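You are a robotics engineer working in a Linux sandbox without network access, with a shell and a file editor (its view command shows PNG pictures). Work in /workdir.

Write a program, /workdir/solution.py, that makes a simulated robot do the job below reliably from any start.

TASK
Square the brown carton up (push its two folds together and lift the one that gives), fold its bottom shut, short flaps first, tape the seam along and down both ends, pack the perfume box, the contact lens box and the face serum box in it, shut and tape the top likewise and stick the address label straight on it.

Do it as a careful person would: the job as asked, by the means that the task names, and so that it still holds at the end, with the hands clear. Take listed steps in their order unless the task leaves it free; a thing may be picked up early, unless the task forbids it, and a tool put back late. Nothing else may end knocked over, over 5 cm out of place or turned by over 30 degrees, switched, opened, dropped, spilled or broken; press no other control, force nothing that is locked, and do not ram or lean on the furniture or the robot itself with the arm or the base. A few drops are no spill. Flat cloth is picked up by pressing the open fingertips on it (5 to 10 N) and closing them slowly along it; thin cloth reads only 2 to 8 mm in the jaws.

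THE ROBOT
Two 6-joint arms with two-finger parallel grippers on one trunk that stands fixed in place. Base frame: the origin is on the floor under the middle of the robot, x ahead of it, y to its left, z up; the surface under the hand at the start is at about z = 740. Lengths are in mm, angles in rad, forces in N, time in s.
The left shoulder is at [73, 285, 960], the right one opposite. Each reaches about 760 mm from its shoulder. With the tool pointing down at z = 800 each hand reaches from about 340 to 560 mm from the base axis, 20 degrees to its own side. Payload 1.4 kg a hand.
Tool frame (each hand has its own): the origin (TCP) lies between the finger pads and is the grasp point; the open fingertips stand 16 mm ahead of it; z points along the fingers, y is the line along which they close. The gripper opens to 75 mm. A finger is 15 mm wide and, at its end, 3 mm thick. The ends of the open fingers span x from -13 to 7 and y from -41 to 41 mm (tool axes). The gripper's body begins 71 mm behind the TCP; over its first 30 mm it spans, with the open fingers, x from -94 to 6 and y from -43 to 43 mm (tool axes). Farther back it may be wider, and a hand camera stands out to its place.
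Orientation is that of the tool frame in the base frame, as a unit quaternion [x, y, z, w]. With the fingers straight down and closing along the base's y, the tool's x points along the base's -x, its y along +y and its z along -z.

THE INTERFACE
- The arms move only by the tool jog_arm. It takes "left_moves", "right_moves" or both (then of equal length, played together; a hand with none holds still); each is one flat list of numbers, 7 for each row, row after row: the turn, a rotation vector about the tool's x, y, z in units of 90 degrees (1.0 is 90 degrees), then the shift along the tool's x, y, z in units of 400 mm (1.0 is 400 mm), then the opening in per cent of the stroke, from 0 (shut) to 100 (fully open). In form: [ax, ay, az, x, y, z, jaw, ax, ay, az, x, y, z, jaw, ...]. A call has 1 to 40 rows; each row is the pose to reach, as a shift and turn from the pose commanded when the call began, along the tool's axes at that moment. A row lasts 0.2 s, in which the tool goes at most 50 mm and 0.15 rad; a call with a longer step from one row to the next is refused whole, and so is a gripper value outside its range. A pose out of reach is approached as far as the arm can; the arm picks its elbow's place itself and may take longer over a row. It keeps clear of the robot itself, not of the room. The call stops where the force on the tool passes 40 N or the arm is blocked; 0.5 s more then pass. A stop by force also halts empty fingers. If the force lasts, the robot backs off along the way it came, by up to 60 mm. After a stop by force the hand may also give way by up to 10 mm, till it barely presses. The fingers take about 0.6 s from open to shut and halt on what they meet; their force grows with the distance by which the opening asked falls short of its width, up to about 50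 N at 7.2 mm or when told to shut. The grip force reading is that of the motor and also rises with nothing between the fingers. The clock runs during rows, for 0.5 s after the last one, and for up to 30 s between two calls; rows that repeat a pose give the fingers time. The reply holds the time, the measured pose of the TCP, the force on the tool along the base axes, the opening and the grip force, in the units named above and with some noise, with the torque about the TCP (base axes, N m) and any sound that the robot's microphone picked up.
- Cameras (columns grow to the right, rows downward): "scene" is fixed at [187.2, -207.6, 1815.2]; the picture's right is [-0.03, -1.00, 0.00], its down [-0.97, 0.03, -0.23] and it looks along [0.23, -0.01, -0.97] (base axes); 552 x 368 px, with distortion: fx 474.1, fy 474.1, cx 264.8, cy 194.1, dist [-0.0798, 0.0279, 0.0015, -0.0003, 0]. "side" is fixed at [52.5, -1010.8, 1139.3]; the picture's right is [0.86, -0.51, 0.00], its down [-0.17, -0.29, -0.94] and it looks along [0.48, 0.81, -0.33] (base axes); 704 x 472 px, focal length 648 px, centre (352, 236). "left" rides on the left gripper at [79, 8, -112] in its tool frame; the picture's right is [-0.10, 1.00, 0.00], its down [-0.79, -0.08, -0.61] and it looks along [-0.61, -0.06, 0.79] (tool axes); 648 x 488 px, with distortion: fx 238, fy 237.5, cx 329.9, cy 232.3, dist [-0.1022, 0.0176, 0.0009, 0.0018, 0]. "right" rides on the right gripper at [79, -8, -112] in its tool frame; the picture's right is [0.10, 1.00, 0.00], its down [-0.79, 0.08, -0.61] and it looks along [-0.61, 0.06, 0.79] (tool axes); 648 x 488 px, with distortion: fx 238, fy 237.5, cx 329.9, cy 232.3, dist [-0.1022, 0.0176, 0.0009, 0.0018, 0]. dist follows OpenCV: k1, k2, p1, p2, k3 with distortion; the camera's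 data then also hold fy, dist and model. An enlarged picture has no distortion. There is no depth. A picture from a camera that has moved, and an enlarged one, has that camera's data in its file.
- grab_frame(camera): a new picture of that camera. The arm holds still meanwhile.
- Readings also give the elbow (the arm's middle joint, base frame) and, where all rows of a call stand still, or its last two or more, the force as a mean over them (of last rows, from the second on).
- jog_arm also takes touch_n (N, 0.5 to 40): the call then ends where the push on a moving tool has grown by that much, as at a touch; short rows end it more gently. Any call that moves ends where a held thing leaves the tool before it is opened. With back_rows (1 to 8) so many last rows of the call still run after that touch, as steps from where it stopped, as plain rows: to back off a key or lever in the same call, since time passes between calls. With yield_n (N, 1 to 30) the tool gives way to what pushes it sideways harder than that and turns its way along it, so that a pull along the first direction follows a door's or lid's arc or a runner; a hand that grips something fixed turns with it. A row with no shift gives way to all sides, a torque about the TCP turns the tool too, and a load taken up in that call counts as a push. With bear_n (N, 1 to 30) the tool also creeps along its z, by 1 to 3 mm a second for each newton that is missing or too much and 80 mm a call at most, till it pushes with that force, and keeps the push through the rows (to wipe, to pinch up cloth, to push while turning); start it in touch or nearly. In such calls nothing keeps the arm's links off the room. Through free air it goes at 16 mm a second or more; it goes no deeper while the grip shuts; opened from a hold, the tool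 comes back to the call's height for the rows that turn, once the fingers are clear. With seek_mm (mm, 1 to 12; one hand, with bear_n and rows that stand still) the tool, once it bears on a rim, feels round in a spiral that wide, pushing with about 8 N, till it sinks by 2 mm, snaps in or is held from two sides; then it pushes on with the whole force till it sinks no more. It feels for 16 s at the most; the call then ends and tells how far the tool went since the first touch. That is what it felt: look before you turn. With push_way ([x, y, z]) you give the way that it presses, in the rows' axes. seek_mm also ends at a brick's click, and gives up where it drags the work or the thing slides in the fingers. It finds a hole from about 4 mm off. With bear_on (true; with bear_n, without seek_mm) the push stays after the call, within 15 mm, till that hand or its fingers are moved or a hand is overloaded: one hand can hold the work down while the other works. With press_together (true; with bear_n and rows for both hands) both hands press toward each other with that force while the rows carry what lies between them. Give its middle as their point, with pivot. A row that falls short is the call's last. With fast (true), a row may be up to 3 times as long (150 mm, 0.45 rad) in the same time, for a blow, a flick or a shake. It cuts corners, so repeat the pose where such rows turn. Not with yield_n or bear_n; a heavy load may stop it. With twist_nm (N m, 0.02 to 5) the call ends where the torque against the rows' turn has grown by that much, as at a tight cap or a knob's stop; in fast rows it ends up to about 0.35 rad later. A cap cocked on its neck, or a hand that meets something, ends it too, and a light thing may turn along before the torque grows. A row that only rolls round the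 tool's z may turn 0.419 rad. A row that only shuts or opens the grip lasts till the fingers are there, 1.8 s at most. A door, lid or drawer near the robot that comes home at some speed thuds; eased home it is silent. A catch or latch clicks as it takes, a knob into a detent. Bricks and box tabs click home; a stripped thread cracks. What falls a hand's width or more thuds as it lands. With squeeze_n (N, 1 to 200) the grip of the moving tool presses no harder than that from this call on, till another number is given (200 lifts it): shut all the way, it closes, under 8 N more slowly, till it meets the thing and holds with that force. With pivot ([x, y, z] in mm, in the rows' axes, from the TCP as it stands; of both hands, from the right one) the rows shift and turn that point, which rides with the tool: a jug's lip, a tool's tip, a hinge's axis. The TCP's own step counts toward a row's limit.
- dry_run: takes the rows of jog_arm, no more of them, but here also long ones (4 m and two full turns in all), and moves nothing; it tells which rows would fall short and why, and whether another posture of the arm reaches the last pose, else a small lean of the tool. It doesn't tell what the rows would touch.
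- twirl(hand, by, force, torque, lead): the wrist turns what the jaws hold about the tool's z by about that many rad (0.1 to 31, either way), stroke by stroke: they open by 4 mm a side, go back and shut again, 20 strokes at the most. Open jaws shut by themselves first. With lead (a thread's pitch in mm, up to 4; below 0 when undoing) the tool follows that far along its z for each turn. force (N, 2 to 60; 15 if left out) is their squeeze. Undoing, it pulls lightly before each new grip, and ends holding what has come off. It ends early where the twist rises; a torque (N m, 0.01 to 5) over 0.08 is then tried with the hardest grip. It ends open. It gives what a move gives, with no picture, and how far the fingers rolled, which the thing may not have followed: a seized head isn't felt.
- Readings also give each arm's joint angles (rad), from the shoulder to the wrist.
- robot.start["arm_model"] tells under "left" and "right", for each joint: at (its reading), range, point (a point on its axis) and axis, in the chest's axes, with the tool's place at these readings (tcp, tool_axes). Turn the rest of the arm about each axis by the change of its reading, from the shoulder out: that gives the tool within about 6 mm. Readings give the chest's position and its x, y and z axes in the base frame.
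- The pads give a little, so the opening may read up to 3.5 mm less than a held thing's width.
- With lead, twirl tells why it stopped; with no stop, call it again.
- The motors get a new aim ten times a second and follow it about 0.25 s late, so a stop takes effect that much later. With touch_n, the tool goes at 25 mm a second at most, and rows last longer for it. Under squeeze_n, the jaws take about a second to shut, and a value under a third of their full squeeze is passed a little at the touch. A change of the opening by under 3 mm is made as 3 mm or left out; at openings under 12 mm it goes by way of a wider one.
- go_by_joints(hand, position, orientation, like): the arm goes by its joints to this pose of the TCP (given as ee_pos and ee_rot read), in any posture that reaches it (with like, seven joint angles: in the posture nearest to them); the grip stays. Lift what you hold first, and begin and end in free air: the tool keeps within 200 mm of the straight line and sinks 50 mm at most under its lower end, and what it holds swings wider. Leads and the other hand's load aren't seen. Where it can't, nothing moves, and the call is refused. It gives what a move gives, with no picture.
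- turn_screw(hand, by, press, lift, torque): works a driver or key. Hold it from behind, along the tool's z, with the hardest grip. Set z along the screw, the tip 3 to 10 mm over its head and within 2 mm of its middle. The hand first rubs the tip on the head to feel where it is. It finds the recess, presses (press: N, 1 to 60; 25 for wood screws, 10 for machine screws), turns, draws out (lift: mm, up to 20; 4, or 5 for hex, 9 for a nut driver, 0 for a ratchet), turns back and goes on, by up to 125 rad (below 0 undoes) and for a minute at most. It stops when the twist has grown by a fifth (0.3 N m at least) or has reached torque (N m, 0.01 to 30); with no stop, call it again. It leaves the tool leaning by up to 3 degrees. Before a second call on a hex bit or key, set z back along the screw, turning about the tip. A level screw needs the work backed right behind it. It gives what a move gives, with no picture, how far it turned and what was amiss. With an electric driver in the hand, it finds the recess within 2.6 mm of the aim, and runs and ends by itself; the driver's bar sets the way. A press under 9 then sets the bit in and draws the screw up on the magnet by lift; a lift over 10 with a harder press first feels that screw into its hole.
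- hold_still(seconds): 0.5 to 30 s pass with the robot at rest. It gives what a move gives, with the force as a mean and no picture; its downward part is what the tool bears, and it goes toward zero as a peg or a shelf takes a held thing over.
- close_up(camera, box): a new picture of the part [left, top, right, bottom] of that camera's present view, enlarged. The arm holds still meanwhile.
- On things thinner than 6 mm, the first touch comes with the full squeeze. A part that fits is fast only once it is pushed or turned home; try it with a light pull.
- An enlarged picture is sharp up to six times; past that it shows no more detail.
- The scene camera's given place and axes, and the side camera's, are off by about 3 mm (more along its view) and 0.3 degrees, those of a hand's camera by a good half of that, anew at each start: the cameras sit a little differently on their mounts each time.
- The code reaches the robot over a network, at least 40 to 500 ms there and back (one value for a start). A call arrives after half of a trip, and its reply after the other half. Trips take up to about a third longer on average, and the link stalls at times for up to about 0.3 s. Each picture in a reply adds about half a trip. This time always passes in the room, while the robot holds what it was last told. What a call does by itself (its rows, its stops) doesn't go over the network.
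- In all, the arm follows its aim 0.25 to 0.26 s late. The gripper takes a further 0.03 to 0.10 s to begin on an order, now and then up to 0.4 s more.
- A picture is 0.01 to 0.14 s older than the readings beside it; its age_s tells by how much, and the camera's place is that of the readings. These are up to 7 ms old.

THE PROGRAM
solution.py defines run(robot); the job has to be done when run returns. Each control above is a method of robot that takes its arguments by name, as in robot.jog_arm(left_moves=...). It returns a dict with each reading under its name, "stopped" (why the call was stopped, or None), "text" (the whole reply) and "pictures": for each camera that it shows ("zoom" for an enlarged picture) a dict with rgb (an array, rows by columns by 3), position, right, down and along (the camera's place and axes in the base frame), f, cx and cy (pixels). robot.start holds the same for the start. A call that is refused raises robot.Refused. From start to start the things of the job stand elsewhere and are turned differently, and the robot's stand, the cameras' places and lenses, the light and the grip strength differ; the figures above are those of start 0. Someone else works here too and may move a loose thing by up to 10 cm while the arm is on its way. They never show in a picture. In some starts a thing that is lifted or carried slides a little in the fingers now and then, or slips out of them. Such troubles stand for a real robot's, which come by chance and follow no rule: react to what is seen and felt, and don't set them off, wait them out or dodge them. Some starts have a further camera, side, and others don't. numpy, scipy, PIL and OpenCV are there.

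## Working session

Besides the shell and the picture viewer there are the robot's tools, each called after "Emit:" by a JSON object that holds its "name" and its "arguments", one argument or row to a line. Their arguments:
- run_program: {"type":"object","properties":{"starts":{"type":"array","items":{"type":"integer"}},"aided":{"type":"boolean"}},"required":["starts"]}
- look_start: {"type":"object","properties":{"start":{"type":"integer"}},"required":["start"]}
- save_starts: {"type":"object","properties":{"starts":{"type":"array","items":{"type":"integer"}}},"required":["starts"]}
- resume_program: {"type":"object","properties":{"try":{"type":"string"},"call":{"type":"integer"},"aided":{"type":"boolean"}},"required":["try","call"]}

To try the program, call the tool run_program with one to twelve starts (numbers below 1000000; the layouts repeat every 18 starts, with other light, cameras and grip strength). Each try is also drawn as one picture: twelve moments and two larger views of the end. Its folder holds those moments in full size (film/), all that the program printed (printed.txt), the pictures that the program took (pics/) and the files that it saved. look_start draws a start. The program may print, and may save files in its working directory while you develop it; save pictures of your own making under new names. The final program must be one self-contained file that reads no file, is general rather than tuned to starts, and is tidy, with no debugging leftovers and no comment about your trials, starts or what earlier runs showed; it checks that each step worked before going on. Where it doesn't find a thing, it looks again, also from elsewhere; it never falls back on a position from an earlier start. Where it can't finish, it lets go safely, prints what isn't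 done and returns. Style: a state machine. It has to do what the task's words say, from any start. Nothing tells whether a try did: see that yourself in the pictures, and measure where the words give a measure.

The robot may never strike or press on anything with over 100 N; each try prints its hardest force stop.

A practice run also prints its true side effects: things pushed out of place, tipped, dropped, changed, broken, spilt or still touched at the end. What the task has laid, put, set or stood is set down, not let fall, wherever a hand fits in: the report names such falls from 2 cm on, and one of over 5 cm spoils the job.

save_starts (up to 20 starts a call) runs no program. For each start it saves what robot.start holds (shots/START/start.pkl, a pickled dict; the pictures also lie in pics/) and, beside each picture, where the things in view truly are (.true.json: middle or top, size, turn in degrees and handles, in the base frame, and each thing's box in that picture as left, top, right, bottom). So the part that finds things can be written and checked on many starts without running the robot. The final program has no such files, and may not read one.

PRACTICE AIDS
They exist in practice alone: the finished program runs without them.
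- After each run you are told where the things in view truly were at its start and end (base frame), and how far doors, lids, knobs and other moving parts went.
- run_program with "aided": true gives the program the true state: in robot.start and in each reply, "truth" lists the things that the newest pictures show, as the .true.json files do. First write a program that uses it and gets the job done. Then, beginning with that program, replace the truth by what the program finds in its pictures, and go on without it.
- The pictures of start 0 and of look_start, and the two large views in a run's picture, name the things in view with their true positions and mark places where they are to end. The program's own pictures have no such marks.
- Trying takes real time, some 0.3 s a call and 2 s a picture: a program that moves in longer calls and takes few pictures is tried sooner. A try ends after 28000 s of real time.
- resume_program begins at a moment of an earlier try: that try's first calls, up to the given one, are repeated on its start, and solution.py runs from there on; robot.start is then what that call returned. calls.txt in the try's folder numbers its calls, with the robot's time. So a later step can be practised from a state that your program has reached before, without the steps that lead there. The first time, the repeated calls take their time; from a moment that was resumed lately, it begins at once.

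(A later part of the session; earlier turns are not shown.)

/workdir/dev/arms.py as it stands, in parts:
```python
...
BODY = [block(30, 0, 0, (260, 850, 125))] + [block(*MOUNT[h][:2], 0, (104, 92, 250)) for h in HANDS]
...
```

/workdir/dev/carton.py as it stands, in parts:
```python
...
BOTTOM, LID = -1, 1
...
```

```bash
cd /workdir
cat dev/eyes.py dev/moves.py dev/rig.py dev/x_flip.py dev/x_fold.py dev/x_tape.py dev/exp0.py dev/fake.py
```

```text
# ---------------------------------------------------------------- cameras and calibration

PARK = {LEFT: pose(down(40), (260, 520, 1000)), RIGHT: pose(down(-40), (260, -520, 1000))}
FIX_SPREAD = np.r_[np.full(6, 2.5 * DEG), 10, 10, 6]
MODEL_SPREAD = np.r_[np.full(3, 0.25 * DEG), np.full(3, 1.2)]


class Eyes:
    """Takes pictures and gives each its camera's true pose."""

    def __init__(self, robot, arms):
        self.robot, self.arms = robot, arms
        pictures = robot.start["pictures"]
        self.mount = {h: inv(arms.raw(h)) @ View(pictures[h]).T for h in HANDS}
        self.lens = {name: View(pictures[name]) for name in (*HANDS, "scene")}
        self.white = {}

    def look(self, camera):
        reply = self.robot.grab_frame(camera=camera)
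        data = reply["pictures"][camera]
        if camera not in HANDS:
            view = View(data)
            self.white[camera] = view.white
            return view
        raw = View(data, white=np.ones(3)).T @ inv(self.mount[camera])
        view = View(data, self.arms.true(camera, raw) @ self.mount[camera])
        view.raw, view.mount = raw, self.mount[camera]
        view.hidden = own_hand(view, self.arms.gap(camera))
        return view

    def zoom(self, point, radius):
        """An enlarged scene picture round a point."""
        lens = self.lens["scene"]
        middle = lens.project(point)
        half = radius * lens.f[0] / np.linalg.norm(lens.T[:3, 3] - point) * vec(1.3, 1)
        box = np.r_[np.maximum(middle - half, 0), np.minimum(middle + half, lens.size)]
        reply = self.robot.close_up(camera="scene", box=[int(v) for v in box])
        return View(reply["pictures"]["zoom"], white=self.white["scene"])

    def viewpoints(self, hand, middle, boxes, count=7):
        """Poses from which the hand's camera sees a point, unlike enough to tell all joint offsets apart."""
        arms, others = self.arms, self.arms.balls(OTHER[hand])
        choices = []
        for _ in range(4000):
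            R = down(*arms.random.uniform((-100, -40, -55), (100, 40, 55)))
            sight = R @ unit(vec(-0.33, 0, 1.0))
            T = placed(R, middle - sight * arms.random.uniform(250, 360), self.mount[hand][:3, 3])
            if sight[2] < -0.6 and 200 < T[0, 3] < 540 and arms.solve(hand, T)[1] > 0.15:
                if arms.room(hand, T, boxes, others) > 60:
                    choices.append((T, self.sensitivity(hand, T)))
            if len(choices) == 60:
                break
        known, chosen = np.eye(9), []
        for _ in range(min(count, len(choices))):
            T, J = choices.pop(int(np.argmax([np.linalg.slogdet(known + J.T @ J)[1] for _, J in choices])))
            known += J.T @ J
            chosen.append(T)
        return sorted(chosen, key=lambda T: arms.solve(hand, T)[0][5])

    def sensitivity(self, hand, T):
        base = self.arms.true(hand, T, np.zeros(9)) @ self.mount[hand]
        moved = [self.arms.true(hand, T, step) @ self.mount[hand] for step in np.diag(FIX_SPREAD) / 10]
        return np.array([difference(base, M) / MODEL_SPREAD for M in moved]).T * 10

    def calibrate(self, hand, sights):
        """Fits the arm's offsets to sights: (tool pose read, camera pose seen, that fit's normal matrix).

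        Returns each sight's misfit.
        """
        spreads = [np.linalg.inv(normal / 9 + 1e-6 * np.eye(6)) + np.diag(MODEL_SPREAD ** 2) for _, _, normal in sights]
        weights = [np.linalg.inv(np.linalg.cholesky(spread)) for spread in spreads]

        def misses(x):
            rows = [weight @ difference(seen, self.arms.true(hand, raw, x * FIX_SPREAD) @ self.mount[hand])
                    for (raw, seen, _), weight in zip(sights, weights)]
            return np.concatenate(rows + [x])

        fit = least_squares(misses, self.arms.fix[hand] / FIX_SPREAD, loss="soft_l1", f_scale=2.0)
        self.arms.fix[hand] = fit.x * FIX_SPREAD
        return np.linalg.norm(fit.fun[:-9].reshape(-1, 6), axis=1)


def difference(A, B):
    """The turn and shift that lead from A to B, in A's axes."""
    D = inv(A) @ B
    return np.r_[rotvec(D[:3, :3]), D[:3, 3]]

# ---------------------------------------------------------------- choosing postures

def score(arms, hand, steps, gap, others, enough, beat):
    """The least of reach margin (in half degrees) and clearance (mm) over steps: (pose, boxes to avoid, boxes the tip may touch)."""
    worst = enough
    for T, _, _ in steps:
        worst = min(worst, arms.solve(hand, T)[1] / DEG * 2)
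        if worst <= beat:
            return worst
    for T, avoid, touch in steps:
        balls = arms.balls(hand, T, gap)
        depth = (balls[:, :3] - T[:3, 3]) @ T[:3, 2] + balls[:, 3]
        hind = balls[(depth < -12) | (np.arange(len(balls)) >= 2 * len(FINGER))]
        worst = min(worst, clearance(balls, avoid + BODY), clearance(hind, touch + [TOP]), own_clearance(hand, T, balls))
        if others is not None:
            worst = min(worst, ball_clearance(balls, others) - 10)
        if worst <= beat:
            break
    return worst


def best(arms, hand, options, steps, gap, enough=25.0, others=None):
    """The first option whose steps have enough room, else the one with most."""
    top, chosen = -np.inf, None
    for option in options:
        value = score(arms, hand, steps(option), gap, others, enough, top)
        if value > top:
            top, chosen = value, option
        if top >= enough:
            break
    return chosen, top

import pickle, time, os, glob
np.set_printoptions(precision=1,suppress=True,linewidth=200)
import sys,types
_m=types.ModuleType("sol");sys.modules["sol"]=_m
for _c in(View,Carton): setattr(_m,_c.__name__,_c);_c.__module__="sol"
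_log=open('log.txt','w')
def log(*a): print(*a,file=_log,flush=True)
class Spy:
    """counts calls, keeps the truth, logs unusual reply text"""
    def __init__(s,r): s.r=r;s.n=0;s.start=r.start;s.truth=r.start.get('truth',[]);s.Refused=r.Refused;s.t=0
    def __getattr__(s,k):
        def f(**kw):
            s.n+=1
            r=getattr(s.r,k)(**kw)
            if r.get('truth'): s.truth=r['truth']
            s.t=r.get('time',s.t)
            if k in('jog_arm','hold_still'): s.last={k:v for k,v in r.items() if k not in('pictures','truth')}
            if k in('jog_arm','hold_still','go_by_joints'):
                for l in r['text'].split('\n'):
                    if l.strip() and not l.startswith(('stops so far','left_','right_','time','chest','left joints','right joints')): log(f'   TEXT[{s.n}]',l[:230])
            return r
        return f
_k=[0]
def keep(view,name):
    _k[0]+=1
    im=(view.rgb if hasattr(view,'rgb') else view)[:,:,::-1].copy();cv2.putText(im,name,(5,22),0,.7,(0,255,255),2)
    cv2.imwrite(f'v{_k[0]:03d}_{name}.png',im)
class Rig:
    def __init__(s,robot,resume=None):
        s.r=Spy(robot)
        if resume:
            d=pickle.load(open(glob.glob(f'/workdir/runs/{resume[0]}_*/{resume[1]}.ck')[0],'rb'))
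            s.a=Arms.__new__(Arms);s.a.__dict__.update(d['a']);s.a.robot=s.r
            s.e=Eyes.__new__(Eyes);s.e.__dict__.update(d['e']);s.e.robot=s.r;s.e.arms=s.a
            s.r.n,s.m=d['n'],d['m']
        else:
            s.a=Arms(s.r);s.e=Eyes(s.r,s.a);s.m={}
            if 'side' in robot.start['pictures']: s.m['side']=View(robot.start['pictures']['side'])
    def ck(s,name):
        s.a.rest()
        cut=lambda o:{k:v for k,v in o.__dict__.items() if k not in('robot','arms')}
        pickle.dump(dict(a=cut(s.a),e=cut(s.e),n=s.r.n,m=s.m),open(name+'.ck','wb'));print('CK',name,s.r.n);log('CK',name,s.r.n)
    def show(s,tag,hs=HANDS,F=None):
        for h in hs:
            M=s.a.at(h);C=s.a.aim(h);R=np.eye(3) if F is None else F[:3,:3]
            p=apply(M,TIP) if F is None else apply(inv(F)@M,TIP)
            log(f"{tag} t={s.r.t} {h[0]} tip",p,'dp',(M[:3,3]-C[:3,3])@R,'dr',rotvec(M[:3,:3]@C[:3,:3].T)@R/DEG,'F',s.a.force(h)@R,'gap',s.a.gap(h))
    def joints(s,tag,h):
        a=s.a;q=solve(h,a.raw(h))[0];T,p,ax=chain(h,q);J=np.vstack([np.cross(ax,T[:3,3]-p).T/1000,ax.T])
        tau=J.T@np.r_[a.reading[h+'_wrist_force'],a.reading[h+'_torque']]
        log(tag,h[0],'dq',(q-solve(h,a.sent[h])[0])/DEG,'tau',np.round(tau*100).astype(int))
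    def zoom(s,cam,at,r,name=None):
        if cam in HANDS:
            v=s.e.lens[cam];T=s.a.at(cam)@s.e.mount[cam]
        else:
            v=s.m['side'] if cam=='side' else s.e.lens[cam];T=v.T
        c=v.project(np.array(at,float),T);k=r*v.f[0]/np.linalg.norm(T[:3,3]-at);w,h=v.size
        b=[max(0,c[0]-k*1.5),max(0,c[1]-k),min(w,c[0]+k*1.5),min(h,c[1]+k)]
        if b[2]-b[0]<8 or b[3]-b[1]<8: b=[0,0,w,h]
        p=s.r.close_up(camera=cam,box=[int(x) for x in b])['pictures']['zoom']
        if name: keep(p['rgb'],name)
        return p
    def pic(s,cam,name=None):
        v=s.e.look(cam)
        if name: keep(v,name)
        return v
    def things(s): return {t['name'].replace('brown carton','c'):t for t in s.r.truth}
    def angles(s,tag='',cam='scene'):
        if cam: s.r.grab_frame(camera=cam)
        T=s.things();c=T.get('c',{})
        log(tag,'carton',c.get('centre'),c.get('yaw'),c.get('tilt'),' '.join(sorted(f"{''.join(w[0] for w in k.split()[1:3])}={t['now']:.0f}" for k,t in T.items() if 'now' in t)))
        return T
    def setup(s):
        a,e=s.a,s.e
        boxes=[block(500,0,0,(700,1600,80))]
        for h in HANDS:
            try: a.travel(h,PARK[h],boxes)
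            except Trouble as x: log(x);a.travel(OTHER[h],PARK[OTHER[h]],boxes);a.travel(h,PARK[h],boxes)
        v=e.look('scene');C=guess_flat(v);s.m['scene']=v
        C,sh=fit_flat(e.zoom(apply(C,(75,0,10)),190),C);log('flat',C[:3,3],sh)
        s.m['C']=C;s.m['things']=s.angles('',None);mid=apply(C,(75,0,10))
        for h in HANDS:
            sights=[]
            for T in e.viewpoints(h,mid,boxes):
                a.travel(h,T,boxes);v=e.look(h)
                seen,share,N=fit_camera(v,C)
                if share>0.3: sights.append((v.raw,seen,N));e.calibrate(h,sights)
            log(h,len(sights),e.calibrate(h,sights),a.fix[h][:6]/DEG,a.fix[h][6:])
            a.travel(h,PARK[h],boxes)
    def boxes(s,skip=()):
        out=[]
        for k,t in s.m['things'].items():
            if k in skip or 'size' not in t or 'centre' not in t or k=='c': continue
            out.append((pose(rot(Z,t['yaw']*DEG),t['centre']),np.array(t['size'])/2+0.5))
        if 'red tape gun' not in s.m['things'] and 'gun' not in skip: out.append(block(456,-495,22*DEG,(307,125,58)))
        return out
    def carton(s,tag=None,cams=('scene','side'),expect=None):
        """true carton state from the aid"""
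        T={}
        for c in cams: s.r.grab_frame(camera=c);T.update(s.things())
        s.seen=T
        K=s.m['K'].copy() if 'K' in s.m else Carton(np.eye(4))
        N=('front','right','back','left')
        th=[T[k]['now'] for k in('c left wall','c right wall') if k in T]+[180-T[k]['now'] for k in('c back wall',) if k in T]
        if th: K.skew=np.mean(th)*DEG
        names=['c']+[f'c {n} wall' for n in N[1:]];miss=[]
        for end,w in((BOTTOM,'bottom'),(LID,'top')):
            for i,n in enumerate(N):
                k=f'c {n} {w} flap';names.append(k)
                if k in T: K.flaps[end][i]=T[k]['now']*DEG
                else: miss.append(n[0]+w[0])
        P=[(b[0][:3,3],T[k]['centre']) for b,k in zip(K.copy(np.eye(4)).panels(),names) if k in T]
        A,B=(np.array(x,float) for x in zip(*P));R=Rot.align_vectors(B-B.mean(0),A-A.mean(0))[0].as_matrix()
        K.T=pose(R,B.mean(0)-R@A.mean(0));err=np.abs(apply(K.T,A)-B).max();s.m['K']=K
        if tag is not None: log(f'{tag} t={s.r.t} at',K.T[:3,3],'x',np.round(R[:,0]*100).astype(int),'y',np.round(R[:,1]*100).astype(int),f'skew {K.skew/DEG:.0f} B',np.round(K.flaps[BOTTOM]/DEG).astype(int),'L',np.round(K.flaps[LID]/DEG).astype(int),f'e{err:.0f}',' '.join(miss))
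        return K
def standing(x,y,yaw,up,xsign=-1):
    ux=rot(Z,yaw*DEG)@(xsign*Y);return pose(np.column_stack([ux,up*Z,np.cross(ux,up*Z)]),(x,y,TABLE+127))
def on_table(K,T,up=0):
    low=min((B[2,3]-np.abs(B[2,:3])@h) for B,h in K.copy(T).panels())
    return shifted(T,Z*(TABLE-low+up))
def pinch(K,T,end,i,bend,sx,skewed=0,depth=22,off=0):
    """tool pose that holds a flap by its edge, the flap at angle bend"""
    crease,along,way,out=K.flap(end,i,bend*DEG)
    R=frame(-way,sx*along);R=R@rot(Y,skewed*DEG)
    return T@pose(R,crease+way*(FLAP-depth+16*0)+along*off)
def tumble(g,K,goal,end,boxes,hands=HANDS):
    a=g.a;i=2 if K.T[2,2]>0 else 0;k=4+(4 if end==LID else 0)+i
    crease=K.flap(end,i)[0];c0,c1=apply(K.T,crease),apply(goal,crease)
    fwd=goal[:3,:3]@K.wall(i)[2];axis=np.cross(Z,fwd)
    def at(phi,c,s=1):
        R=rot(axis,(phi-90)*DEG)@goal[:3,:3];R0=rot(axis,-90*DEG)@goal[:3,:3]
        R=blend(pose(K.T[:3,:3]@R0.T,0),np.eye(4),s)[:3,:3]@R
        return pose(R,c-R@crease)
    top=c1-fwd*165;top[2]=TABLE+243
    seq=[(0,K.T)]+[(p,at(p,c0+(top-c0)*s,s)) for p,s in((12,.33),(26,.66),(55,1))]
    seq+=[(p,on_table(K,at(p,c1-fwd*d))) for p,d in((60,140),(70,90),(80,42),(90,0))]
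    def steps(o):
        p0,p1,p2,sx,sk=o;out=[]
        for n,(phi,T) in enumerate(seq):
            b=phi-np.interp(n,(0,3,7),(p0,p1,p2));N=K.copy(T);N.flaps[end][i]=b*DEG;P=N.panels()
            out.append((pinch(K,T,end,i,b,sx,sk,depth=12),boxes,P[:k]+P[k+1:]))
        out.append((shifted(out[-1][0],-32*out[-1][0][:3,2]),)+out[-1][1:])
        first=pose(out[0][0][:3,:3],pinch(K,K.T,end,i,0,sx,sk,depth=5)[:3,3]);P=K.panels();P=P[:k]+P[k+1:]
        return [(shifted(first,-45*first[:3,2]+15*K.T[:3,1]*end),boxes,P),(first,boxes,P)]+out
    opts=sorted([(p0,p1,p2,sx,sk) for p0 in(20,30,40,50,60) for p1 in(55,65,75) for p2 in(55,65,75,85) for sx in(1,-1) for sk in(0,15,-15,30,-30,45,-45)],key=lambda o:o[0]-o[1]-o[2]+abs(o[4]))
    ch={h:best(a,h,opts,steps,50,12) for h in hands};log('tumble',ch)
    h=max(hands,key=lambda h:ch[h][1]);o=ch[h][0];back,first,*way,away=[s[0] for s in steps(o)]
    a.grip(h,75);a.travel(h,back,boxes+K.panels(),keep=12,jaws={h:100});a.move(h,first,speed=60);g.pic('side','pre')
    a.move(h,way[0],speed=35,jaws={h:45});a.grip(h,0,squeeze_n=15);g.show('pinched',[h]);g.carton('pinched');g.pic('side','pinched')
    for k in(2,4,6,8):
        a.move(h,*way[k-2+(k==2):k],speed=70,spin=.4);g.show(str(k),[h]);N=g.carton(str(k));log('   off',apart(N.T,seq[k-1][1])[0],apart(N.T,seq[k-1][1])[1]/DEG);g.pic('side',str(k))
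    a.grip(h,50,squeeze_n=200);a.move(h,away,speed=60)
    return g.carton('tumbled',expect=K.copy(goal))
import itertools
def choices(*ranges):
    """All combinations, those of early entries first."""
    return [tuple(r[i] for r,i in zip(ranges,ix)) for ix in sorted(itertools.product(*(range(len(r)) for r in ranges)),key=sum)]
def facing(K,way):
    return max(range(4),key=lambda i:(K.T[:3,:3]@K.wall(i)[2])@way)
def slot(end,i): return 4+(4 if end==LID else 0)+i
def without(K,*ks): return [b for k,b in enumerate(K.panels()) if k not in ks]
< truncated lines 283-305 >
...ean,pitch,yaw,off=o;crease,along,way,out=K.flap(end,i,th*DEG)
        R=rot(np.cross(far,Z),pitch*DEG)@frame(-Z*np.cos(lean*DEG)-own*np.sin(lean*DEG),own)@rot(Z,yaw*DEG*SIDE[h])
        return placed(R,apply(K.T,crease+way*r-out*(BOARD/2+2+gap))+own*off,(-1.5,0,16))
    def steps(o):
        return [(at(o,b0,30,95),boxes+K.panels(),[])]+[(at(o,t,gap),boxes,without(K,slot(end,i))) for t,gap in((b0,20),(b0,0),(goal,0))]
    o,v=best(a,h,choices((20,10,30),(25,35,15),(0,20,-20,40,-40),(20,0,35)),steps,0,12,a.balls(OTHER[h]));log('splay',h,i,o,v)
    a.grip(h,0,squeeze_n=200);a.travel(h,at(o,b0,30,95),boxes+K.panels(),keep=10);a.move(h,at(o,b0,15),at(o,b0),speed=60)
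    P=[shifted(at(o,b0),d*far-d*d/400*Z) for d in(20,40,55,70)]
    a.follow({h:P,OTHER[h]:[held(t) for t in(-8,-11,-14,-17)]},speed=50);g.carton('splay')
    a.follow({h:P[2::-1]+[at(o,0,15),at(o,b0,30,95)],OTHER[h]:[held(t) for t in(-14,-11,-8,-5)]},speed=70)
def short(g,K,h,end,goal,boxes,waits=(0,)):
    a=g.a;R3=K.T[:3,:3];own=SIDE[h]*R3[:,0]*np.sign(R3[1,0]);far=np.cross(own,Z)*SIDE[h];i=facing(K,own)
    N=K.copy();n=facing(K,-X);keep=N.wall(n)[0];N.skew=np.pi/2;N.T=shifted(N.T,R3@(keep-N.wall(n)[0]))
    def at(o,th,gap=0,r=55,s=9):
        l0,l1,pitch,yaw=o;crease,along,way,out=N.flap(end,i,th*DEG);lean=np.interp(th,(0,90,150),(l0,l1,4));s=np.interp(th,(0,60,120),(s,s,20))
        R=rot(np.cross(far,Z),pitch*DEG)@frame(-Z*np.cos(lean*DEG)-own*np.sin(lean*DEG),-far)@rot(Z,yaw*DEG*SIDE[h])
        return placed(R,apply(N.T,crease+way*r+out*(BOARD/2+1.5+gap))+far*(s-WIDE/2),(5,0,16))
    def steps(o):
        return [(at(o,0,30,s=20),boxes+K.panels(),[])]+[(at(o,t),boxes,without(N,slot(end,i),slot(end,n),n)) for t in np.linspace(0,goal,5)]
    o,v=best(a,h,choices((40,30,50),(25,15,30),(-3,-8,0),(0,8,-8)),steps,0,12,a.balls(OTHER[h]));log('short',h,i,o,v,[round(clearance(a.balls(h,s[0],0),[N.panels()[k] for k in(n,slot(end,n))])) for s in steps(o)])
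    a.grip(h,0,squeeze_n=200);a.travel(h,at(o,0,30,s=20),boxes+K.panels(),keep=10)
    for t0,t1 in((0,45),(45,90)):
        a.move(h,*[at(o,t) for t in np.linspace(t0,t1,4)],speed=50);g.show(f'to {t1}',[h]);M=g.carton(f'to {t1}')
        if M.flaps[end][i]<(t1-35)*DEG and not hasattr(g,'fake'): g.zoom('scene',M.T[:3,3]+90*Z,150,'jam');raise Trouble('jam')
    for w in waits:
        a.move(h,*[at(o,t) for t in np.linspace(90,goal,6)],speed=50)
        if w: a.rest(w)
        g.show(f'to {goal}',[h]);g.carton(f'to {goal} {w}s');g.pic('scene',f'f{i}')
        a.move(h,at(o,130),at(o,110),at(o,90),at(o,70),speed=60);g.carton('off')
    a.move(h,at(o,55,25));K.flaps[end][i]=90*DEG;K.T,K.skew=N.T,N.skew
def fold(g,K,end,boxes):
    a=g.a
    for h in(LEFT,RIGHT):
        way=hold(g,K,h,end,boxes);K=g.carton('held',expect=K)
        if h==LEFT: splay(g,K,RIGHT,end,boxes,way[2]);K=g.carton('splayed',expect=K)
       
        short(g,K,OTHER[h],end,150,boxes,(1,10,20) if h==LEFT else (30,));K=g.carton('short',expect=K)
        if h==LEFT: let_go(g,K,h,end,way);a.travel(h,PARK[h],boxes+K.panels());K=g.carton('free',expect=K)
    g.m['way']=way[:2];g.ck('s')
    let_go(g,K,RIGHT,end,way)
    return longs(g,K,end,boxes)
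def longs(g,K,end,boxes,r=48):
    a=g.a;R3=K.T[:3,:3];left=R3[:,0]*np.sign(R3[1,0]);far=np.cross(left,Z)
    flap={LEFT:facing(K,X),RIGHT:facing(K,-X)}
    def at(h,o,th,gap=0):
        lean,pitch,yaw=o;own=SIDE[h]*left;crease,along,way,out=K.flap(end,flap[h],th*DEG)
        R=rot(np.cross(far,Z),pitch*DEG)@frame(-Z*np.cos(lean*DEG)-own*np.sin(lean*DEG),own)@rot(Z,yaw*DEG*SIDE[h])
        return placed(R,apply(K.T,crease+way*r+out*(BOARD/2+gap))+own*np.interp(th,(30,80),(0,18)),(-1.5,0,16))
    o={}
    for h in HANDS:
        steps=lambda o:[(at(h,o,0,30),boxes+K.panels(),[])]+[(at(h,o,t),boxes,without(K,slot(end,flap[h]))) for t in np.linspace(0,90,5)]
        opts=choices((35,45,25,55),(0,10,-10,20) if h==LEFT else (15,25,35,45),(0,20,-20,40,-40))
        o[h],v=best(a,h,opts,steps,0,12,a.balls(LEFT,at(LEFT,o[LEFT],90),0) if h==RIGHT else None);log('long',h,o[h],v)
    for h in(RIGHT,LEFT):
        a.grip(h,0,squeeze_n=200);a.travel(h,at(h,o[h],0,30),boxes+K.panels(),keep=10)
    for t in(0,12,24,36,48,60,72,82,90):
        a.press_through({h:[at(h,o[h],t)] for h in HANDS});g.show(f'{t}');g.carton('  ')
        if t in(24,60,90): g.pic('side',str(t))
    a.rest(10);g.carton('10 s')
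    a.follow({h:[at(h,o[h],70),at(h,o[h],45,25)] for h in HANDS},speed=60)
    for i in(0,2): K.flaps[end][i]=55*DEG
    return g.carton('folded',expect=K)
def corner(K,end,i,h,o,th,back=0):
    lean,sx=o[:2];crease,along,way,out=K.flap(end,i,th*DEG);own=along*np.sign((K.T[:3,:3]@along)[1])*SIDE[h]
    z=-way*np.cos(lean*DEG)-own*np.sin(lean*DEG);x=way*np.sin(lean*DEG)-own*np.cos(lean*DEG)
    return K.T@placed(frame(z,sx*x),crease+way*56+own*(FLAP_HALF[0]-22),(0,0,10+back))
def corner_steps(K,end,i,h,boxes,goal):
    b0=K.flaps[end][i]/DEG;rest=without(K,slot(end,i))
    return lambda o:[(corner(K,end,i,h,o,b0,45),boxes,rest)]+[(corner(K,end,i,h,o,t),boxes+rest,[]) for t in np.linspace(b0,goal,4)]+[(corner(K,end,i,h,o,45,45),boxes,rest)]
def roll_down(g,K,end,i,boxes,goal=78,h=LEFT):
    a=g.a;b0=K.flaps[end][i]/DEG
    o,v=best(a,h,choices((75,68,82,90),(-1,)),corner_steps(K,end,i,h,boxes,goal),4,2.5,a.balls(OTHER[h]));log('corner',i,o,v)
    at=lambda t,back=0:corner(K,end,i,h,o,t,back)
    a.grip(h,30,squeeze_n=200);a.travel(h,at(b0,45),boxes+K.panels(),keep=10);a.move(h,at(b0),speed=60);a.grip(h,0,squeeze_n=35)
    for t in(12,24,36,48,60,70,goal,goal):
        a.press_through({h:[at(t)]});g.show(f'{t}',[h])
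        if t in(24,48,70): g.carton('  ');g.joints('   ',h)
    a.rest(8);g.carton('8 s');g.pic('side','rolled')
    a.press_through({h:[at(65),at(55),at(48)]});a.move(h,at(45),speed=40);a.grip(h,22,squeeze_n=200);a.move(h,at(45,45),speed=60)
    K.flaps[end][i]=45*DEG
    return g.carton('rolled',expect=K)
def straddle(K,end,s,up,lean=35,pitch=0):
    left=K.T[:3,0]*np.sign(K.T[1,0]);far=np.cross(left,Z)
    R=rot(left,-pitch*DEG)@frame(-Z*np.cos(lean*DEG)-left*np.sin(lean*DEG),left)
    return placed(R,K.T[:3,3]+s*left+(WALL_HALF[0]+BOARD/2+up)*Z,(5,0,16))
def flatten(g,K,end,boxes,s=-20):
    a=g.a;h=LEFT
    o,v=best(a,h,choices((35,45,25),(0,)),lambda o:[(straddle(K,end,s,u,*o),boxes,[]) for u in(70,0)],75,12);log('flatten',o,v)
    a.grip(h,75);a.travel(h,straddle(K,end,s,75,*o),boxes+K.panels(),keep=10);g.carton('over')
    for u,gap in((40,75),(28,72),(18,62),(9,50),(3,40),(0,36)):
        a.jaw[h]=gap/.75;a.press_through({h:[straddle(K,end,s,u,*o)]})
    for i in(0,2): K.flaps[end][i]=90*DEG
    return g.carton('flat',expect=K)
ROLL,ROLLER,BLADE,HANDLE=vec(36,7,28),vec(142,-52,28),vec(131,-27,28),vec(-62,-17,29)
GUN_BALLS=np.array([(36+30*np.cos(t),7+30*np.sin(t),z,24) for t in np.arange(8)*np.pi/4 for z in(20,38)]+[(x,-17,29,15) for x in(-140,-115,-90,-65,-40)]+[(100,-22,z,14) for z in(12,42)],float)
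def gun_grip(pitch,x=-62):
    """tool pose in the gun's frame"""
    z=vec(np.sin(pitch*DEG),0,-np.cos(pitch*DEG))
    return pose(frame(z,X),(x,-17,27))
def gun_at(K,s,u,beta,across=0):
    """gun pose with the roller's middle s to the left of the carton's middle and u over its top"""
    left=K.T[:3,0]*np.sign(K.T[1,0]);far=np.cross(left,Z)
    f=-Z*np.cos(beta*DEG)-left*np.sin(beta*DEG)
    return placed(frame(-far,f),K.T[:3,3]+s*left+across*far+(HALF[1]+u)*Z,ROLLER)
def take_gun(g,G,boxes,p=20):
    a=g.a;h=RIGHT;H=gun_grip(p);T=G@H;log('grasp margin',a.solve(h,T)[1]/DEG)
    a.grip(h,55,squeeze_n=200);a.travel(h,shifted(T,70*Z),boxes,keep=15);a.move(h,T,speed=60);a.settle({h:T})
    a.grip(h,0);a.rest();g.show('gripped',[h])
    a.load[h]=np.column_stack([apply(inv(H),GUN_BALLS[:,:3]),GUN_BALLS[:,3]])
    a.shift(h,90*Z,speed=50);g.show('lifted',[h]);g.joints('lifted',h);log('weight',a.felt(h,apply(inv(H),(30,0,26))))
    return H
class Taper:
    def __init__(s,g,K):
        s.g,s.K,s.H=g,K,g.m['H'];s.left=K.T[:3,0]*np.sign(K.T[1,0]);s.far=np.cross(s.left,Z)
        s.roller=apply(inv(s.H),ROLLER);s.weight=(apply(inv(s.H),(30,0,26)),4*Z);s.axes=np.column_stack([s.far,s.left,Z]);s.bias=np.zeros(3)
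    def aim(s,at,u,beta,fs=0,fu=0):
        return s.g.a.exerting(RIGHT,shifted(gun_at(s.K,at,u,beta)@s.H,s.bias),s.weight,(s.roller,fs*s.left+fu*Z))
    def tell(s,tag,pic=True,cam='side'):
        a=s.g.a;G=a.at(RIGHT)@inv(s.H);p=apply(G,ROLLER);F=a.felt(RIGHT,s.roller,s.weight)@s.axes
        f=G[:3,0]@s.axes;w=(p-s.K.T[:3,3])@s.axes-HALF[1]*Z
        log(tag,'roller',w,f'beta {np.arctan2(-f[1],-f[2])/DEG:.0f} axis',np.round(G[:3,2]@s.axes/DEG)[1:],'F',F,'read',-a.force(RIGHT)@s.axes-4*Z)
        if pic: s.g.zoom(cam,p+15*Z,85,tag)
        return w
def watch(g,h,point,sights,boxes,ds=(220,180,260,300),off=.3):
    a=g.a
    for sight,d,yaw in choices(sights,ds,sorted(range(-180,180,15),key=abs)):
        T=pose(frame(sight,rot(Z,yaw*DEG)@-Y)@rot(X,-off),point-unit(sight)*d)@inv(g.e.mount[h])
        if a.solve(h,T)[1]>0.1 and a.room(h,T,boxes,a.balls(OTHER[h]))>25:
            try: return a.travel(h,T,boxes,keep=10,jaws={h:100})
            except Trouble as x: log(x)
    log('no view')
def pin(K,s,across,lean,way,spin,up=0):
    left=K.T[:3,0]*np.sign(K.T[1,0]);far=np.cross(left,Z);d=left*np.cos(way*DEG)+far*np.sin(way*DEG)
    return placed(frame(-Z*np.cos(lean*DEG)-d*np.sin(lean*DEG),d)@rot(Z,spin*DEG),K.T[:3,3]+s*left+across*far+(HALF[1]+up)*Z,(3,0,16))
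def lead(t,tag,way,speed=30,free=(0,)):
    """roller along (s,u,beta,fs,fu); afterwards the miss along the free axes goes into the bias"""
    t.g.a.move(RIGHT,*[t.aim(*w) for w in way],speed=speed);w=t.tell(tag,0);miss=vec(0,*way[-1][:2])-w
    for k in free: t.bias+=0.7*miss[k]*t.axes[:,k]
    return w
def reach(t,tag,w,ok):
    for _ in range(4):
        if ok(lead(t,tag,[w],30,(0,1,2))): return
    raise Trouble(tag)
def lay(g,K,boxes):
    a=g.a;t=Taper(g,K);W=HALF[0]+12
    lead(t,'near',[(-W-18,-45,-30)],60,(0,1,2));lead(t,'near',[(-W-12,-45,-30)],60,(0,1,2))
    lead(t,'press',[(-W,-45,-30,5)],30);lead(t,'up',[(-W,-8,-22,4,1.5)],30);g.carton('  ')
    reach(t,'over',(-W,20,-15,0,2),lambda w:w[2]>15)
    reach(t,'in',(-98,18,-12,1.5,1),lambda w:w[1]>-106 and w[2]>11)
    lead(t,'down',[(-98,12,-10,1.5,-8)],30);g.zoom('side',K.T[:3,3]-100*t.left+50*Z,80,'down')
    for s in(-65,-30,0): lead(t,f's{s}',[(s,12,s/10,1.5,-10)],35,(0,1))
    g.carton('  ');a.move(LEFT,straddle(K,BOTTOM,75,45),speed=60);K2=g.carton('left off');g.zoom('side',K.T[:3,3]+50*Z,110,'mid')
    sweep=np.vstack([a.balls(RIGHT,gun_at(K,s,u,b)@t.H) for s,u,b in((0,12,0),(50,12,10),(100,5,30),(125,10,46),(120,-55,50),(125,-55,15))])
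    o,v=best(a,LEFT,choices((20,0,40),(58,),(45,38),(45,60,75),(-45,-70,-90)),lambda o:[(pin(K,*o,u),[],[]) for u in(30,-12)],0,25,sweep);log('pin',o,v);g.m['pin']=o
    a.grip(LEFT,0);a.travel(LEFT,pin(K,*o,30),boxes+K.panels(),keep=10);a.move(LEFT,pin(K,*o,2),speed=50)
    a.move(LEFT,a.exerting(LEFT,pin(K,*o),(TIP,-15*Z)),speed=40);log('pin',(apply(a.at(LEFT),TIP)-K.T[:3,3])@t.axes-HALF[1]*Z,a.felt(LEFT,TIP)@t.axes);g.carton('  ')
    for s,b in((45,10),(95,30)): lead(t,f's{s}',[(s,12,b,1.5,-7)],35,(0,1))
    lead(t,'ease',[(100,14,36,1.5,0)],35,(0,1))
    reach(t,'out',(W+8,13,45,2,0),lambda w:w[1]>W+2)
    reach(t,'below',(W+6,-10,50,.5,-2),lambda w:w[2]<-2)
    lead(t,'press',[(W,-10,50,-4,-1.5)],30);g.carton('  ')
    lead(t,'tail',[(W,-52,50,-4,-1.5)],30,(0,2));g.carton('  ');g.zoom('scene',K.T[:3,3]+50*Z,150,'laid')
    g.m['bias']=t.bias;g.m['K0']=K
    return t
def cut(t,u=-52):
    g=t.g;K=t.K
    for b in(42,34,26,18,10):
        R=gun_at(K,0,0,b)[:3,:3];d=R@(BLADE-ROLLER)@t.axes
        lead(t,f'b{b}',[(HALF[0]+max(12,-d[1]),u,b,-4,-1.5)],40)
        if 'snap' in g.a.reading['text']: break
    g.carton('  ')
def run(robot):
    g=Rig(robot,('041','h'));a=g.a;K=g.carton('start');g.m['things'].pop('red tape gun',0);boxes=g.boxes(('gun',))
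    h=LEFT;i=facing(K,-X);o=(68,-1);b=K.flaps[BOTTOM][i]/DEG;N=K.copy(standing(385,-150,40,-1));N.T[2,3]=K.T[2,3]
    A,B=corner(K,BOTTOM,i,h,o,b),corner(N,BOTTOM,i,h,o,b)
    a.move(h,A,speed=60);a.grip(h,0,squeeze_n=35);a.move(h,shifted(A,12*Z),shifted(B,12*Z),speed=60);a.move(h,B,speed=30)
    a.grip(h,22,squeeze_n=200);a.move(h,corner(N,BOTTOM,i,h,o,b,45),speed=60);K=g.carton('moved',expect=N)
    G=pose(rot(Z,22*DEG),(456,-495,740))
    H=take_gun(g,G,boxes+K.panels(),17);g.m['H']=H;t=Taper(g,K)
    a.travel(RIGHT,t.aim(-160,-45,-30),boxes+K.panels(),keep=20)
    K=flatten(g,K,BOTTOM,boxes,s=60);g.ck('j')
    t=lay(g,K,boxes);g.ck('k');cut(t)
    lead(t,'away',[(HALF[0]+45,-50,15)]);lead(t,'up',[(HALF[0]+45,60,15)],60);K=g.carton('free')
    a.travel(RIGHT,t.aim(-100,60,-10),boxes+K.panels(),keep=20);a.move(LEFT,pin(K,*g.m['pin'],30),speed=50);K=g.carton('released')
    p=K.T[:3,3]+t.left*108+25*Z
    watch(g,LEFT,p,[t.axes@vec(0,-1,-.5),t.axes@vec(-.4,-1,-.6)],boxes+K.panels(),(260,300,220));g.zoom(LEFT,p,110,'tail');g.zoom('scene',K.T[:3,3]+50*Z,130,'end');g.zoom('side',K.T[:3,3]+20*Z,130,'end');g.ck('m')
#!/usr/bin/env python3
"""Runs solution.py against an ideal kinematic robot (no physics); pictures are blank."""
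import sys,os,numpy as np,time
os.makedirs('/tmp/fake',exist_ok=True);os.chdir('/tmp/fake')
G={'__name__':'sol_'};exec(compile(open('/workdir/solution.py').read(),'solution.py','exec'),G)
G['STIFFNESS']*=1e3
Rot,pose,Rig,View=G['Rot'],G['pose'],G['Rig'],G['View']
class Fake:
    class Refused(Exception): pass
    start={}
    def bind(s,a): s.T={h:a.sent[h].copy() for h in('left','right')};s.gap={h:a.jaw[h]*.75 for h in s.T};s.t=0;s.trace=[]
    def read(s):
        r={'stopped':None,'text':'','time':round(s.t,1)}
        for h,T in s.T.items():
            r[h+'_ee_pos']=T[:3,3];r[h+'_ee_rot']=Rot.from_matrix(T[:3,:3]).as_quat();r[h+'_finger_gap']=s.gap[h];r[h+'_wrist_force']=[0,0,0];r[h+'_grasp_force']=0;r[h+'_torque']=[0,0,0]
        return r
    def jog_arm(s,**k):
        for h in s.T:
            if h+'_moves' in k:
                rows=np.reshape(k[h+'_moves'],(-1,7));T0=s.T[h];last=T0;assert len(rows)<=40
                for r in rows:
                    T=T0@pose(Rot.from_rotvec(r[:3]*np.pi/2).as_matrix(),r[3:6]*400);d,an=G['apart'](T,last);last=T
                    assert d<=50 and an<=.15,(d,an)
                s.T[h]=T;s.gap[h]=rows[-1,6]*.75
        s.t+=.2*len(rows)+.7
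        return s.read()
    def hold_still(s,seconds): s.t+=seconds;return s.read()
F=Fake();init=Rig.__init__
def _init(s,robot,resume=None): init(s,robot,resume);F.bind(s.a);s.fake=True
Rig.__init__=_init
Rig.zoom=lambda *a,**k:None;Rig.pic=lambda *a,**k:None;Rig.angles=lambda *a,**k:{};Rig.ck=lambda *a:None;Rig.show=lambda *a,**k:None
Rig.carton=lambda s,*a,expect=None,**k:(s.m.__setitem__('K',expect) if expect is not None else None) or s.m['K'].copy()
t=time.time()
try: G['run'](F)
finally: print(open('log.txt').read()[-5000:]);print('cpu',round(time.time()-t,1),'sim',round(F.t))
```

```bash
cd /workdir; cat dev/cam.py dev/flat.py dev/off.py v.py; ls runs | tail -5; ls runs/045_start8 runs/045_start8/film
```

```text
# ---------------------------------------------------------------- pictures

# Colours as (log red/green, log green/blue) against the table's white, and how far they may stray.
BROWN, PINK, BLUE, GREEN = (0.21, 0.31, 0.15), (0.31, -0.12, 0.17), (-0.55, -0.37, 0.3), (-0.26, 0.15, 0.15)
RED, AMBER = (0.95, 0.05, 0.4), (0.45, 0.9, 0.35)


class View:
    """A picture with its camera."""

    def __init__(self, data, T=None, white=None):
        self.rgb = np.ascontiguousarray(data["rgb"])
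        self.f = vec(data["f"], data.get("fy", data["f"]))
        self.c = vec(data["cx"], data["cy"]) - 0.5
        self.dist = np.zeros(5) if data.get("dist") is None else np.array(data["dist"], float)
        self.T = pose(frame(data["along"], np.array(data["right"])), data["position"]) if T is None else T
        self.size = self.rgb.shape[1::-1]
        self.white = self.table_white() if white is None else white
        self.level = cv2.GaussianBlur(self.rgb.astype(np.float32), (0, 0), 0.8) / self.white.astype(np.float32)
        logs = np.log(self.level + 0.02)
        self.chroma = logs[..., :2] - logs[..., 1:]
        self.grey = self.level.mean(2)
        self.hidden = self.mount = None

    def table_white(self):
        """The colour of the table top: the commonest bright, nearly grey one."""
        px = self.project(grid(vec(200, -750, TABLE), 8 * X, 8 * Y, 70, 150).reshape(-1, 3))
        px = px[self.inside(px)].round().astype(int)
        rgb = cv2.blur(self.rgb, (3, 3)).astype(float) + 1
        c = rgb[px[:, 1], px[:, 0]] if len(px) > 500 else rgb[::4, ::4].reshape(-1, 3)
        c = c[c[:, 1] > 0.7 * np.percentile(c[:, 1], 90)]
        chroma = np.log(c[:, :2] / c[:, 1:])
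        grey = (np.abs(chroma - (0.02, 0.1)) < (0.13, 0.19)).all(1)
        return np.median(c[grey] if grey.sum() > 30 else c, 0)

    def mask(self, colour):
        return (np.linalg.norm(self.chroma - np.float32(colour[:2]), axis=2) < colour[2]) & (self.grey > 0.12)

    def project(self, points, T=None):
        T = self.T if T is None else T
        p = (np.asarray(points, float) - T[:3, 3]) @ T[:3, :3]
        depth = np.maximum(p[..., 2], 1.0)
        x, y = np.clip(p[..., 0] / depth, -4, 4), np.clip(p[..., 1] / depth, -4, 4)
        k1, k2, p1, p2, k3 = self.dist
        r2 = x * x + y * y
        k = 1 + r2 * (k1 + r2 * (k2 + r2 * k3))
        u = x * k + 2 * p1 * x * y + p2 * (r2 + 2 * x * x)
        v = y * k + p1 * (r2 + 2 * y * y) + 2 * p2 * x * y
        return np.stack([u, v], -1) * self.f + self.c

    def rays(self, pixels):
        K = np.array([[self.f[0], 0, self.c[0]], [0, self.f[1], self.c[1]], [0, 0, 1]])
        px = np.asarray(pixels, float).reshape(-1, 1, 2)
        xy = cv2.undistortPointsIter(px, K, self.dist, None, None, (cv2.TERM_CRITERIA_COUNT, 30, 0))[:, 0]
        return np.column_stack([xy, np.ones(len(xy))]) @ self.T[:3, :3].T

    def on_level(self, pixels, z):
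        d = self.rays(pixels)
        return self.T[:3, 3] + d * ((z - self.T[2, 3]) / d[:, 2])[:, None]

    def inside(self, px, margin=0):
        return np.all((px >= margin) & (px <= np.array(self.size) - 1 - margin), -1)

    def at(self, image, px):
        px = px.astype(np.float32)
        return cv2.remap(image, px[..., 0], px[..., 1], cv2.INTER_LINEAR)

    def sample(self, image, points):
        return self.at(image, self.project(points))

    def tint(self, colour):
        """How much of a colour each pixel has; grey and black give none."""
        way = vec(colour[0], colour[1]) / (colour[0] ** 2 + colour[1] ** 2)
        return ((self.chroma @ way) * self.grey).astype(np.float32)


def grid(origin, du, dv, nu, nv):
    """Points of a plane as rows and columns."""
    return origin + np.arange(nu)[None, :, None] * du + np.arange(nv)[:, None, None] * dv


class Plan:
    """The table seen from above at some height, made from one picture."""

    def __init__(self, view, z, step=2.0, low=(120, -850), high=(800, 520)):
        self.view, self.step, self.origin = view, step, vec(low[0], low[1], z)
        points = grid(self.origin, step * X, step * Y, int((high[0] - low[0]) / step), int((high[1] - low[1]) / step))
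        self.px = view.project(points)
        self.seen = view.inside(self.px, 1)

    def of(self, image):
        return self.view.at(image.astype(np.float32), self.px)

    def patches(self, mask, least, close=5):
        """The points of each patch of at least so many square mm, the largest first."""
        m = (self.of(mask) > 0.5).astype(np.uint8)
        m = cv2.morphologyEx(m, cv2.MORPH_OPEN, np.ones((2, 2), np.uint8), anchor=(0, 0))
        m = cv2.morphologyEx(m, cv2.MORPH_CLOSE, np.ones((close, close), np.uint8))
        _, labels, stats, _ = cv2.connectedComponentsWithStats(m)
        order = [i for i in np.argsort(-stats[:, 4]) if i and stats[i, 4] * self.step ** 2 >= least]
        return [np.argwhere(labels == i)[:, ::-1] * self.step + self.origin[:2] for i in order]


def rectangle(points):
    """Middle, direction of the long side, length and width of the least rectangle round some points."""
    middle, (a, b), angle = cv2.minAreaRect(points.astype(np.float32))
    return vec(*middle), angle * DEG + (np.pi / 2 if b > a else 0), max(a, b), min(a, b)


def edge_points(corners, step=5.0):
    """Points along a line of corners, with the line's direction at each."""
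    points, along = [], []
    for a, b in zip(corners[:-1], corners[1:]):
        a, b = np.array(a, float), np.array(b, float)
        n = max(1, int(np.linalg.norm(b - a) / step))
        points.append(a + ((np.arange(n) + 0.5) / n)[:, None] * (b - a))
        along.append(np.tile(unit(b - a), (n, 1)))
    return np.vstack(points), np.vstack(along)


def find_edges(view, T, image, points, along, outward, reach, least):
    """Where the image falls off most, across each edge point and within reach (pixels) of it."""
    px = view.project(points, T)
    tangent = view.project(points + along, T) - px
    tangent /= np.linalg.norm(tangent, axis=1)[:, None] + 1e-9
    normal = tangent[:, ::-1] * (1, -1)
    normal *= np.sign(((view.project(points + outward, T) - px) * normal).sum(1))[:, None]
    steps = np.arange(-reach - 1.5, reach + 1.51, 0.25)
    across = px[:, None] + steps[None, :, None] * normal[:, None]
    line = view.at(image, across)
    fall = line[:, :-12] - line[:, 12:]
    fall[~(view.inside(across[:, :-12], 1) & view.inside(across[:, 12:], 1))] = 0
    best = (fall * (1 - 0.3 * np.abs(steps[6:-6]) / reach)).argmax(1)
    found = px + normal * steps[best + 6][:, None]
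    return found, normal, fall[np.arange(len(best)), best] > least


def own_hand(view, gap):
    """The pixels of a hand's picture that its own fingers and body cover."""
    mask = np.zeros(view.size[::-1], np.uint8)
    for sign in (1, -1):
        finger = np.array([(7, -1, 18), (7, 5, 18), (-11, -1, 18), (-11, 5, 18), (7, -1, -62), (7, 30, -62),
                           (-60, -1, -40), (-60, 20, -62)], float)
        finger[:, 1] = sign * (finger[:, 1] + gap / 2)
        cv2.fillConvexPoly(mask, cv2.convexHull(view.project(finger, view.mount).astype(np.int32)), 1)
    palm = np.array([(x, y, z) for x in (8, -95) for y in (-66, 66) for z in (-56, -86)] + [(-15, 30, -200), (-15, -30, -200)])
    cv2.fillConvexPoly(mask, cv2.convexHull(view.project(palm, view.mount).astype(np.int32)), 1)
    return cv2.dilate(mask, np.ones((7, 7), np.uint8)) > 0


def nudged(T, x):
    return T @ pose(cv2.Rodrigues(np.asarray(x[:3], float))[0], x[3:6])

# ---------------------------------------------------------------- the flat carton

# The carton's frame: origin on the table under the middle of the wall that lies undermost, x along
# that wall to the right, y toward the top flaps, z up.
FLAT_OUTLINE = [
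    [(-102, -52), (-102, -123.5), (42, -123.5)], [(48, -127.3), (253.5, -127.3), (253.5, -53)],
    [(256.5, -50), (256.5, 50)], [(253.5, 53), (253.5, 127.3), (48, 127.3)],
    [(42, 123.5), (-102, 123.5), (-102, 52)], [(-106, 45), (-106, -45)]]


def flat_edges():
    lines = [[(u, v, min(12.5, 10.8 + 0.035 * u) if u < 45 else 12.5) for u, v in line] for line in FLAT_OUTLINE]
    points, along = (np.vstack(a) for a in zip(*map(edge_points, lines)))
    return points, along, np.cross(along, Z)


def fit_edges(view, edges, C, image, place, size, reaches, least=0.2):
    """Fits a thing's edges to a picture. place(x) gives the camera's pose in the thing's frame.

    Returns x, the share of the edge points that were found where they belong, and the fit's normal matrix.
    """
    points, along, outward = edges
    x = np.zeros(len(size))
    for reach in reaches:
        found, normal, ok = find_edges(view, place(x), image, points, along, outward, reach, least)
        if view.hidden is not None:
            ok &= view.at(view.hidden.astype(np.uint8), found[None])[0] == 0
        if ok.sum() < 12:
            return x, 0.0, None

        def misses(y):
            return ((view.project(points[ok], place(y)) - found[ok]) * normal[ok]).sum(1)

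        fit = least_squares(misses, x, loss="cauchy", f_scale=max(0.5, reach / 6), x_scale=size, max_nfev=15)
        x = fit.x
    return x, (np.abs(fit.fun) < 1.2).sum() / len(points), fit.jac.T @ fit.jac


def slid(C, x):
    """C moved over the table by x, y and turned about its own origin."""
    return pose(rot(Z, x[2]) @ C[:3, :3], C[:3, 3] + vec(x[0], x[1], 0))


def guess_flat(view):
    for points in Plan(view, TABLE + 10).patches(view.mask(BROWN), 45000, 9):
        middle, yaw, length, width = rectangle(points)
        if abs(length - 362) < 30 and abs(width - 254) < 30:
            R = rot(Z, yaw if np.sin(yaw) < 0 else yaw + np.pi)
            return pose(R, np.r_[middle, TABLE] - 75 * R[:, 0])
    return None


def fit_flat(view, C):
    """The flat carton's pose from a picture whose camera is known."""
    x, share, _ = fit_edges(view, flat_edges(), C, view.tint(BROWN), lambda x: inv(slid(C, x)) @ view.T,
                            (1, 1, 0.005), (14, 7, 4))
    return slid(C, x), share


def fit_camera(view, C, reaches=(32, 20, 10, 5, 3)):
    """A camera's pose from its picture of the flat carton."""
    start = inv(C) @ view.T
    x, share, normal = fit_edges(view, flat_edges(), C, view.tint(BROWN), lambda x: nudged(start, x),
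                                 (0.005,) * 3 + (1,) * 3, reaches)
    return nudged(view.T, x), share, normal
import sys,pickle,json,glob,os
exec(open('/workdir/dev/kin.py').read()); exec(open('/workdir/dev/cam.py').read())
np.set_printoptions(precision=1,suppress=True,linewidth=200)
from PIL import Image
def loadpic(path):
    d=json.load(open(path.replace('.png','.json')));d['rgb']=np.array(Image.open(path).convert('RGB'));return d
def truth(i):
    T={}
    for f in glob.glob(f'/workdir/shots/{i}/pics/*.true.json'):
        for t in json.load(open(f))['things']: T[t['name']]=t
    return T
def save(name,rgb): cv2.imwrite(name,np.ascontiguousarray(rgb[:,:,::-1]))
def tile(ims,n,size=None):
    if size: ims=[cv2.resize(i,size,interpolation=cv2.INTER_AREA) for i in ims]
    ims=list(ims)+[np.zeros_like(ims[0])]*(-len(ims)%n)
    return np.vstack([np.hstack(ims[i:i+n]) for i in range(0,len(ims),n)])
exec(open('/workdir/dev/body.py').read())
def down(yaw=0.,pitch=0.,roll=0.): return rot(Z,yaw*DEG)@rot(Y,-pitch*DEG)@rot(X,roll*DEG)@np.diag([-1.,1,-1])
def tip(R,p,off=(0,0,16)): return pose(R,np.array(p,float)-R@np.array(off,float))
exec(open('/workdir/dev/flat.py').read())
exec(open('/workdir/dev/arms.py').read());exec(open('/workdir/dev/eyes.py').read())
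exec(open('/workdir/dev/carton.py').read())
exec(open('/workdir/dev/moves.py').read())
#!/usr/bin/env python3
# v.py [run] [cols] [width] [pattern]: montage of saved v*.png of a run + log
import sys,glob,cv2,numpy as np
runs=sorted(glob.glob('/workdir/runs/*'))
r=runs[-1] if len(sys.argv)<2 or sys.argv[1]=='-' else glob.glob(f'/workdir/runs/{sys.argv[1]}_*')[0]
n=int(sys.argv[2]) if len(sys.argv)>2 else 3
w=int(sys.argv[3]) if len(sys.argv)>3 else 480
fs=sorted(glob.glob(r+'/v'+(sys.argv[4] if len(sys.argv)>4 else '')+'*.png'))
if not fs: cv2.imwrite('/tmp/a.png',np.zeros((8,8,3),np.uint8))
if fs:
    ims=[cv2.resize(cv2.imread(f),(w,w*2//3),interpolation=cv2.INTER_AREA) for f in fs]
    ims=[(255*(i/255.)**0.75).astype(np.uint8) for i in ims]
    ims+=[np.zeros_like(ims[0])]*(-len(ims)%n)
    cv2.imwrite('/tmp/a.png',np.vstack([np.hstack(ims[i:i+n]) for i in range(0,len(ims),n)]))
if len(sys.argv)<=4: print(r);print(open(r+'/log.txt').read())
041_start8
042_start8
043_start8
044_start8
045_start8
runs/045_start8:
calls.txt
film
film.png
j.ck
k.ck
log.txt
m.ck
pics
printed.txt
solution.py
v001_down.png
v002_mid.png
v003_laid.png
v004_tail.png
v005_end.png
v006_end.png

runs/045_start8/film:
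00_430s.png
01_431s.png
02_467s.png
03_467s.png
04_474s.png
05_498s.png
06_500s.png
07_525s.png
08_527s.png
09_531s.png
10_544s.png
11_552s.png
```

```bash
cd /workdir; sed -n 8,32p dev/x_fold.py; cat runs/045_start8/printed.txt | tail -30
```

```text
def without(K,*ks): return [b for k,b in enumerate(K.panels()) if k not in ks]
def bent(K,end,i,deg):
    N=K.copy();N.flaps[end][i]=deg*DEG;return N
def hold(g,K,h,end,boxes):
    a=g.a;i=facing(K,-X);R3=K.T[:3,:3]
    def at(o,bend,back=0):
        lean,b,off,sx=o;crease,along,way,out=K.flap(end,i,bend*DEG)
        own=along*np.sign((R3@along)[1])*SIDE[h]
        z=-way*np.cos(lean*DEG)-own*np.sin(lean*DEG)
        return K.T@placed(frame(z,sx*own),crease+way*(FLAP-32+back)+own*off)
    def steps(o):
        b0=K.flaps[end][i]/DEG
        return [(at(o,b,back),boxes,without(K,slot(end,i))) for b,back in((b0,50),(b0,0),(o[1],0))]
    o,v=best(a,h,choices((35,45,25,55),(-5,),(40,55,25),(1,-1)),steps,40,15,a.balls(OTHER[h]));log('hold',h,o,v)
    above,on,out=[s[0] for s in steps(o)]
    a.grip(h,45,squeeze_n=200);a.travel(h,above,boxes+K.panels(),keep=12);a.move(h,on,speed=70);a.grip(h,0,squeeze_n=30)
    a.move(h,out,speed=40);K.flaps[end][i]=o[1]*DEG
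    return on,above,lambda b:at(o,b)
def let_go(g,K,h,end,way):
    a=g.a;a.move(h,way[0],speed=40);a.grip(h,40,squeeze_n=200);a.move(h,way[1],speed=80);K.flaps[end][facing(K,-X)]=0
def splay(g,K,h,end,boxes,held,goal=-28):
    a=g.a;R3=K.T[:3,:3];own=SIDE[h]*R3[:,0]*np.sign(R3[1,0]);far=np.cross(own,Z)*SIDE[h];i=facing(K,X);b0=K.flaps[end][i]/DEG
    def at(o,th,gap=0,r=55):
        lean,pitch,yaw,off=o;crease,along,way,out=K.flap(end,i,th*DEG)
        R=rot(np.cross(far,Z),pitch*DEG)@frame(-Z*np.cos(lean*DEG)-own*np.sin(lean*DEG),own)@rot(Z,yaw*DEG*SIDE[h])
CK j 382
CK k 420
CK m 437
```

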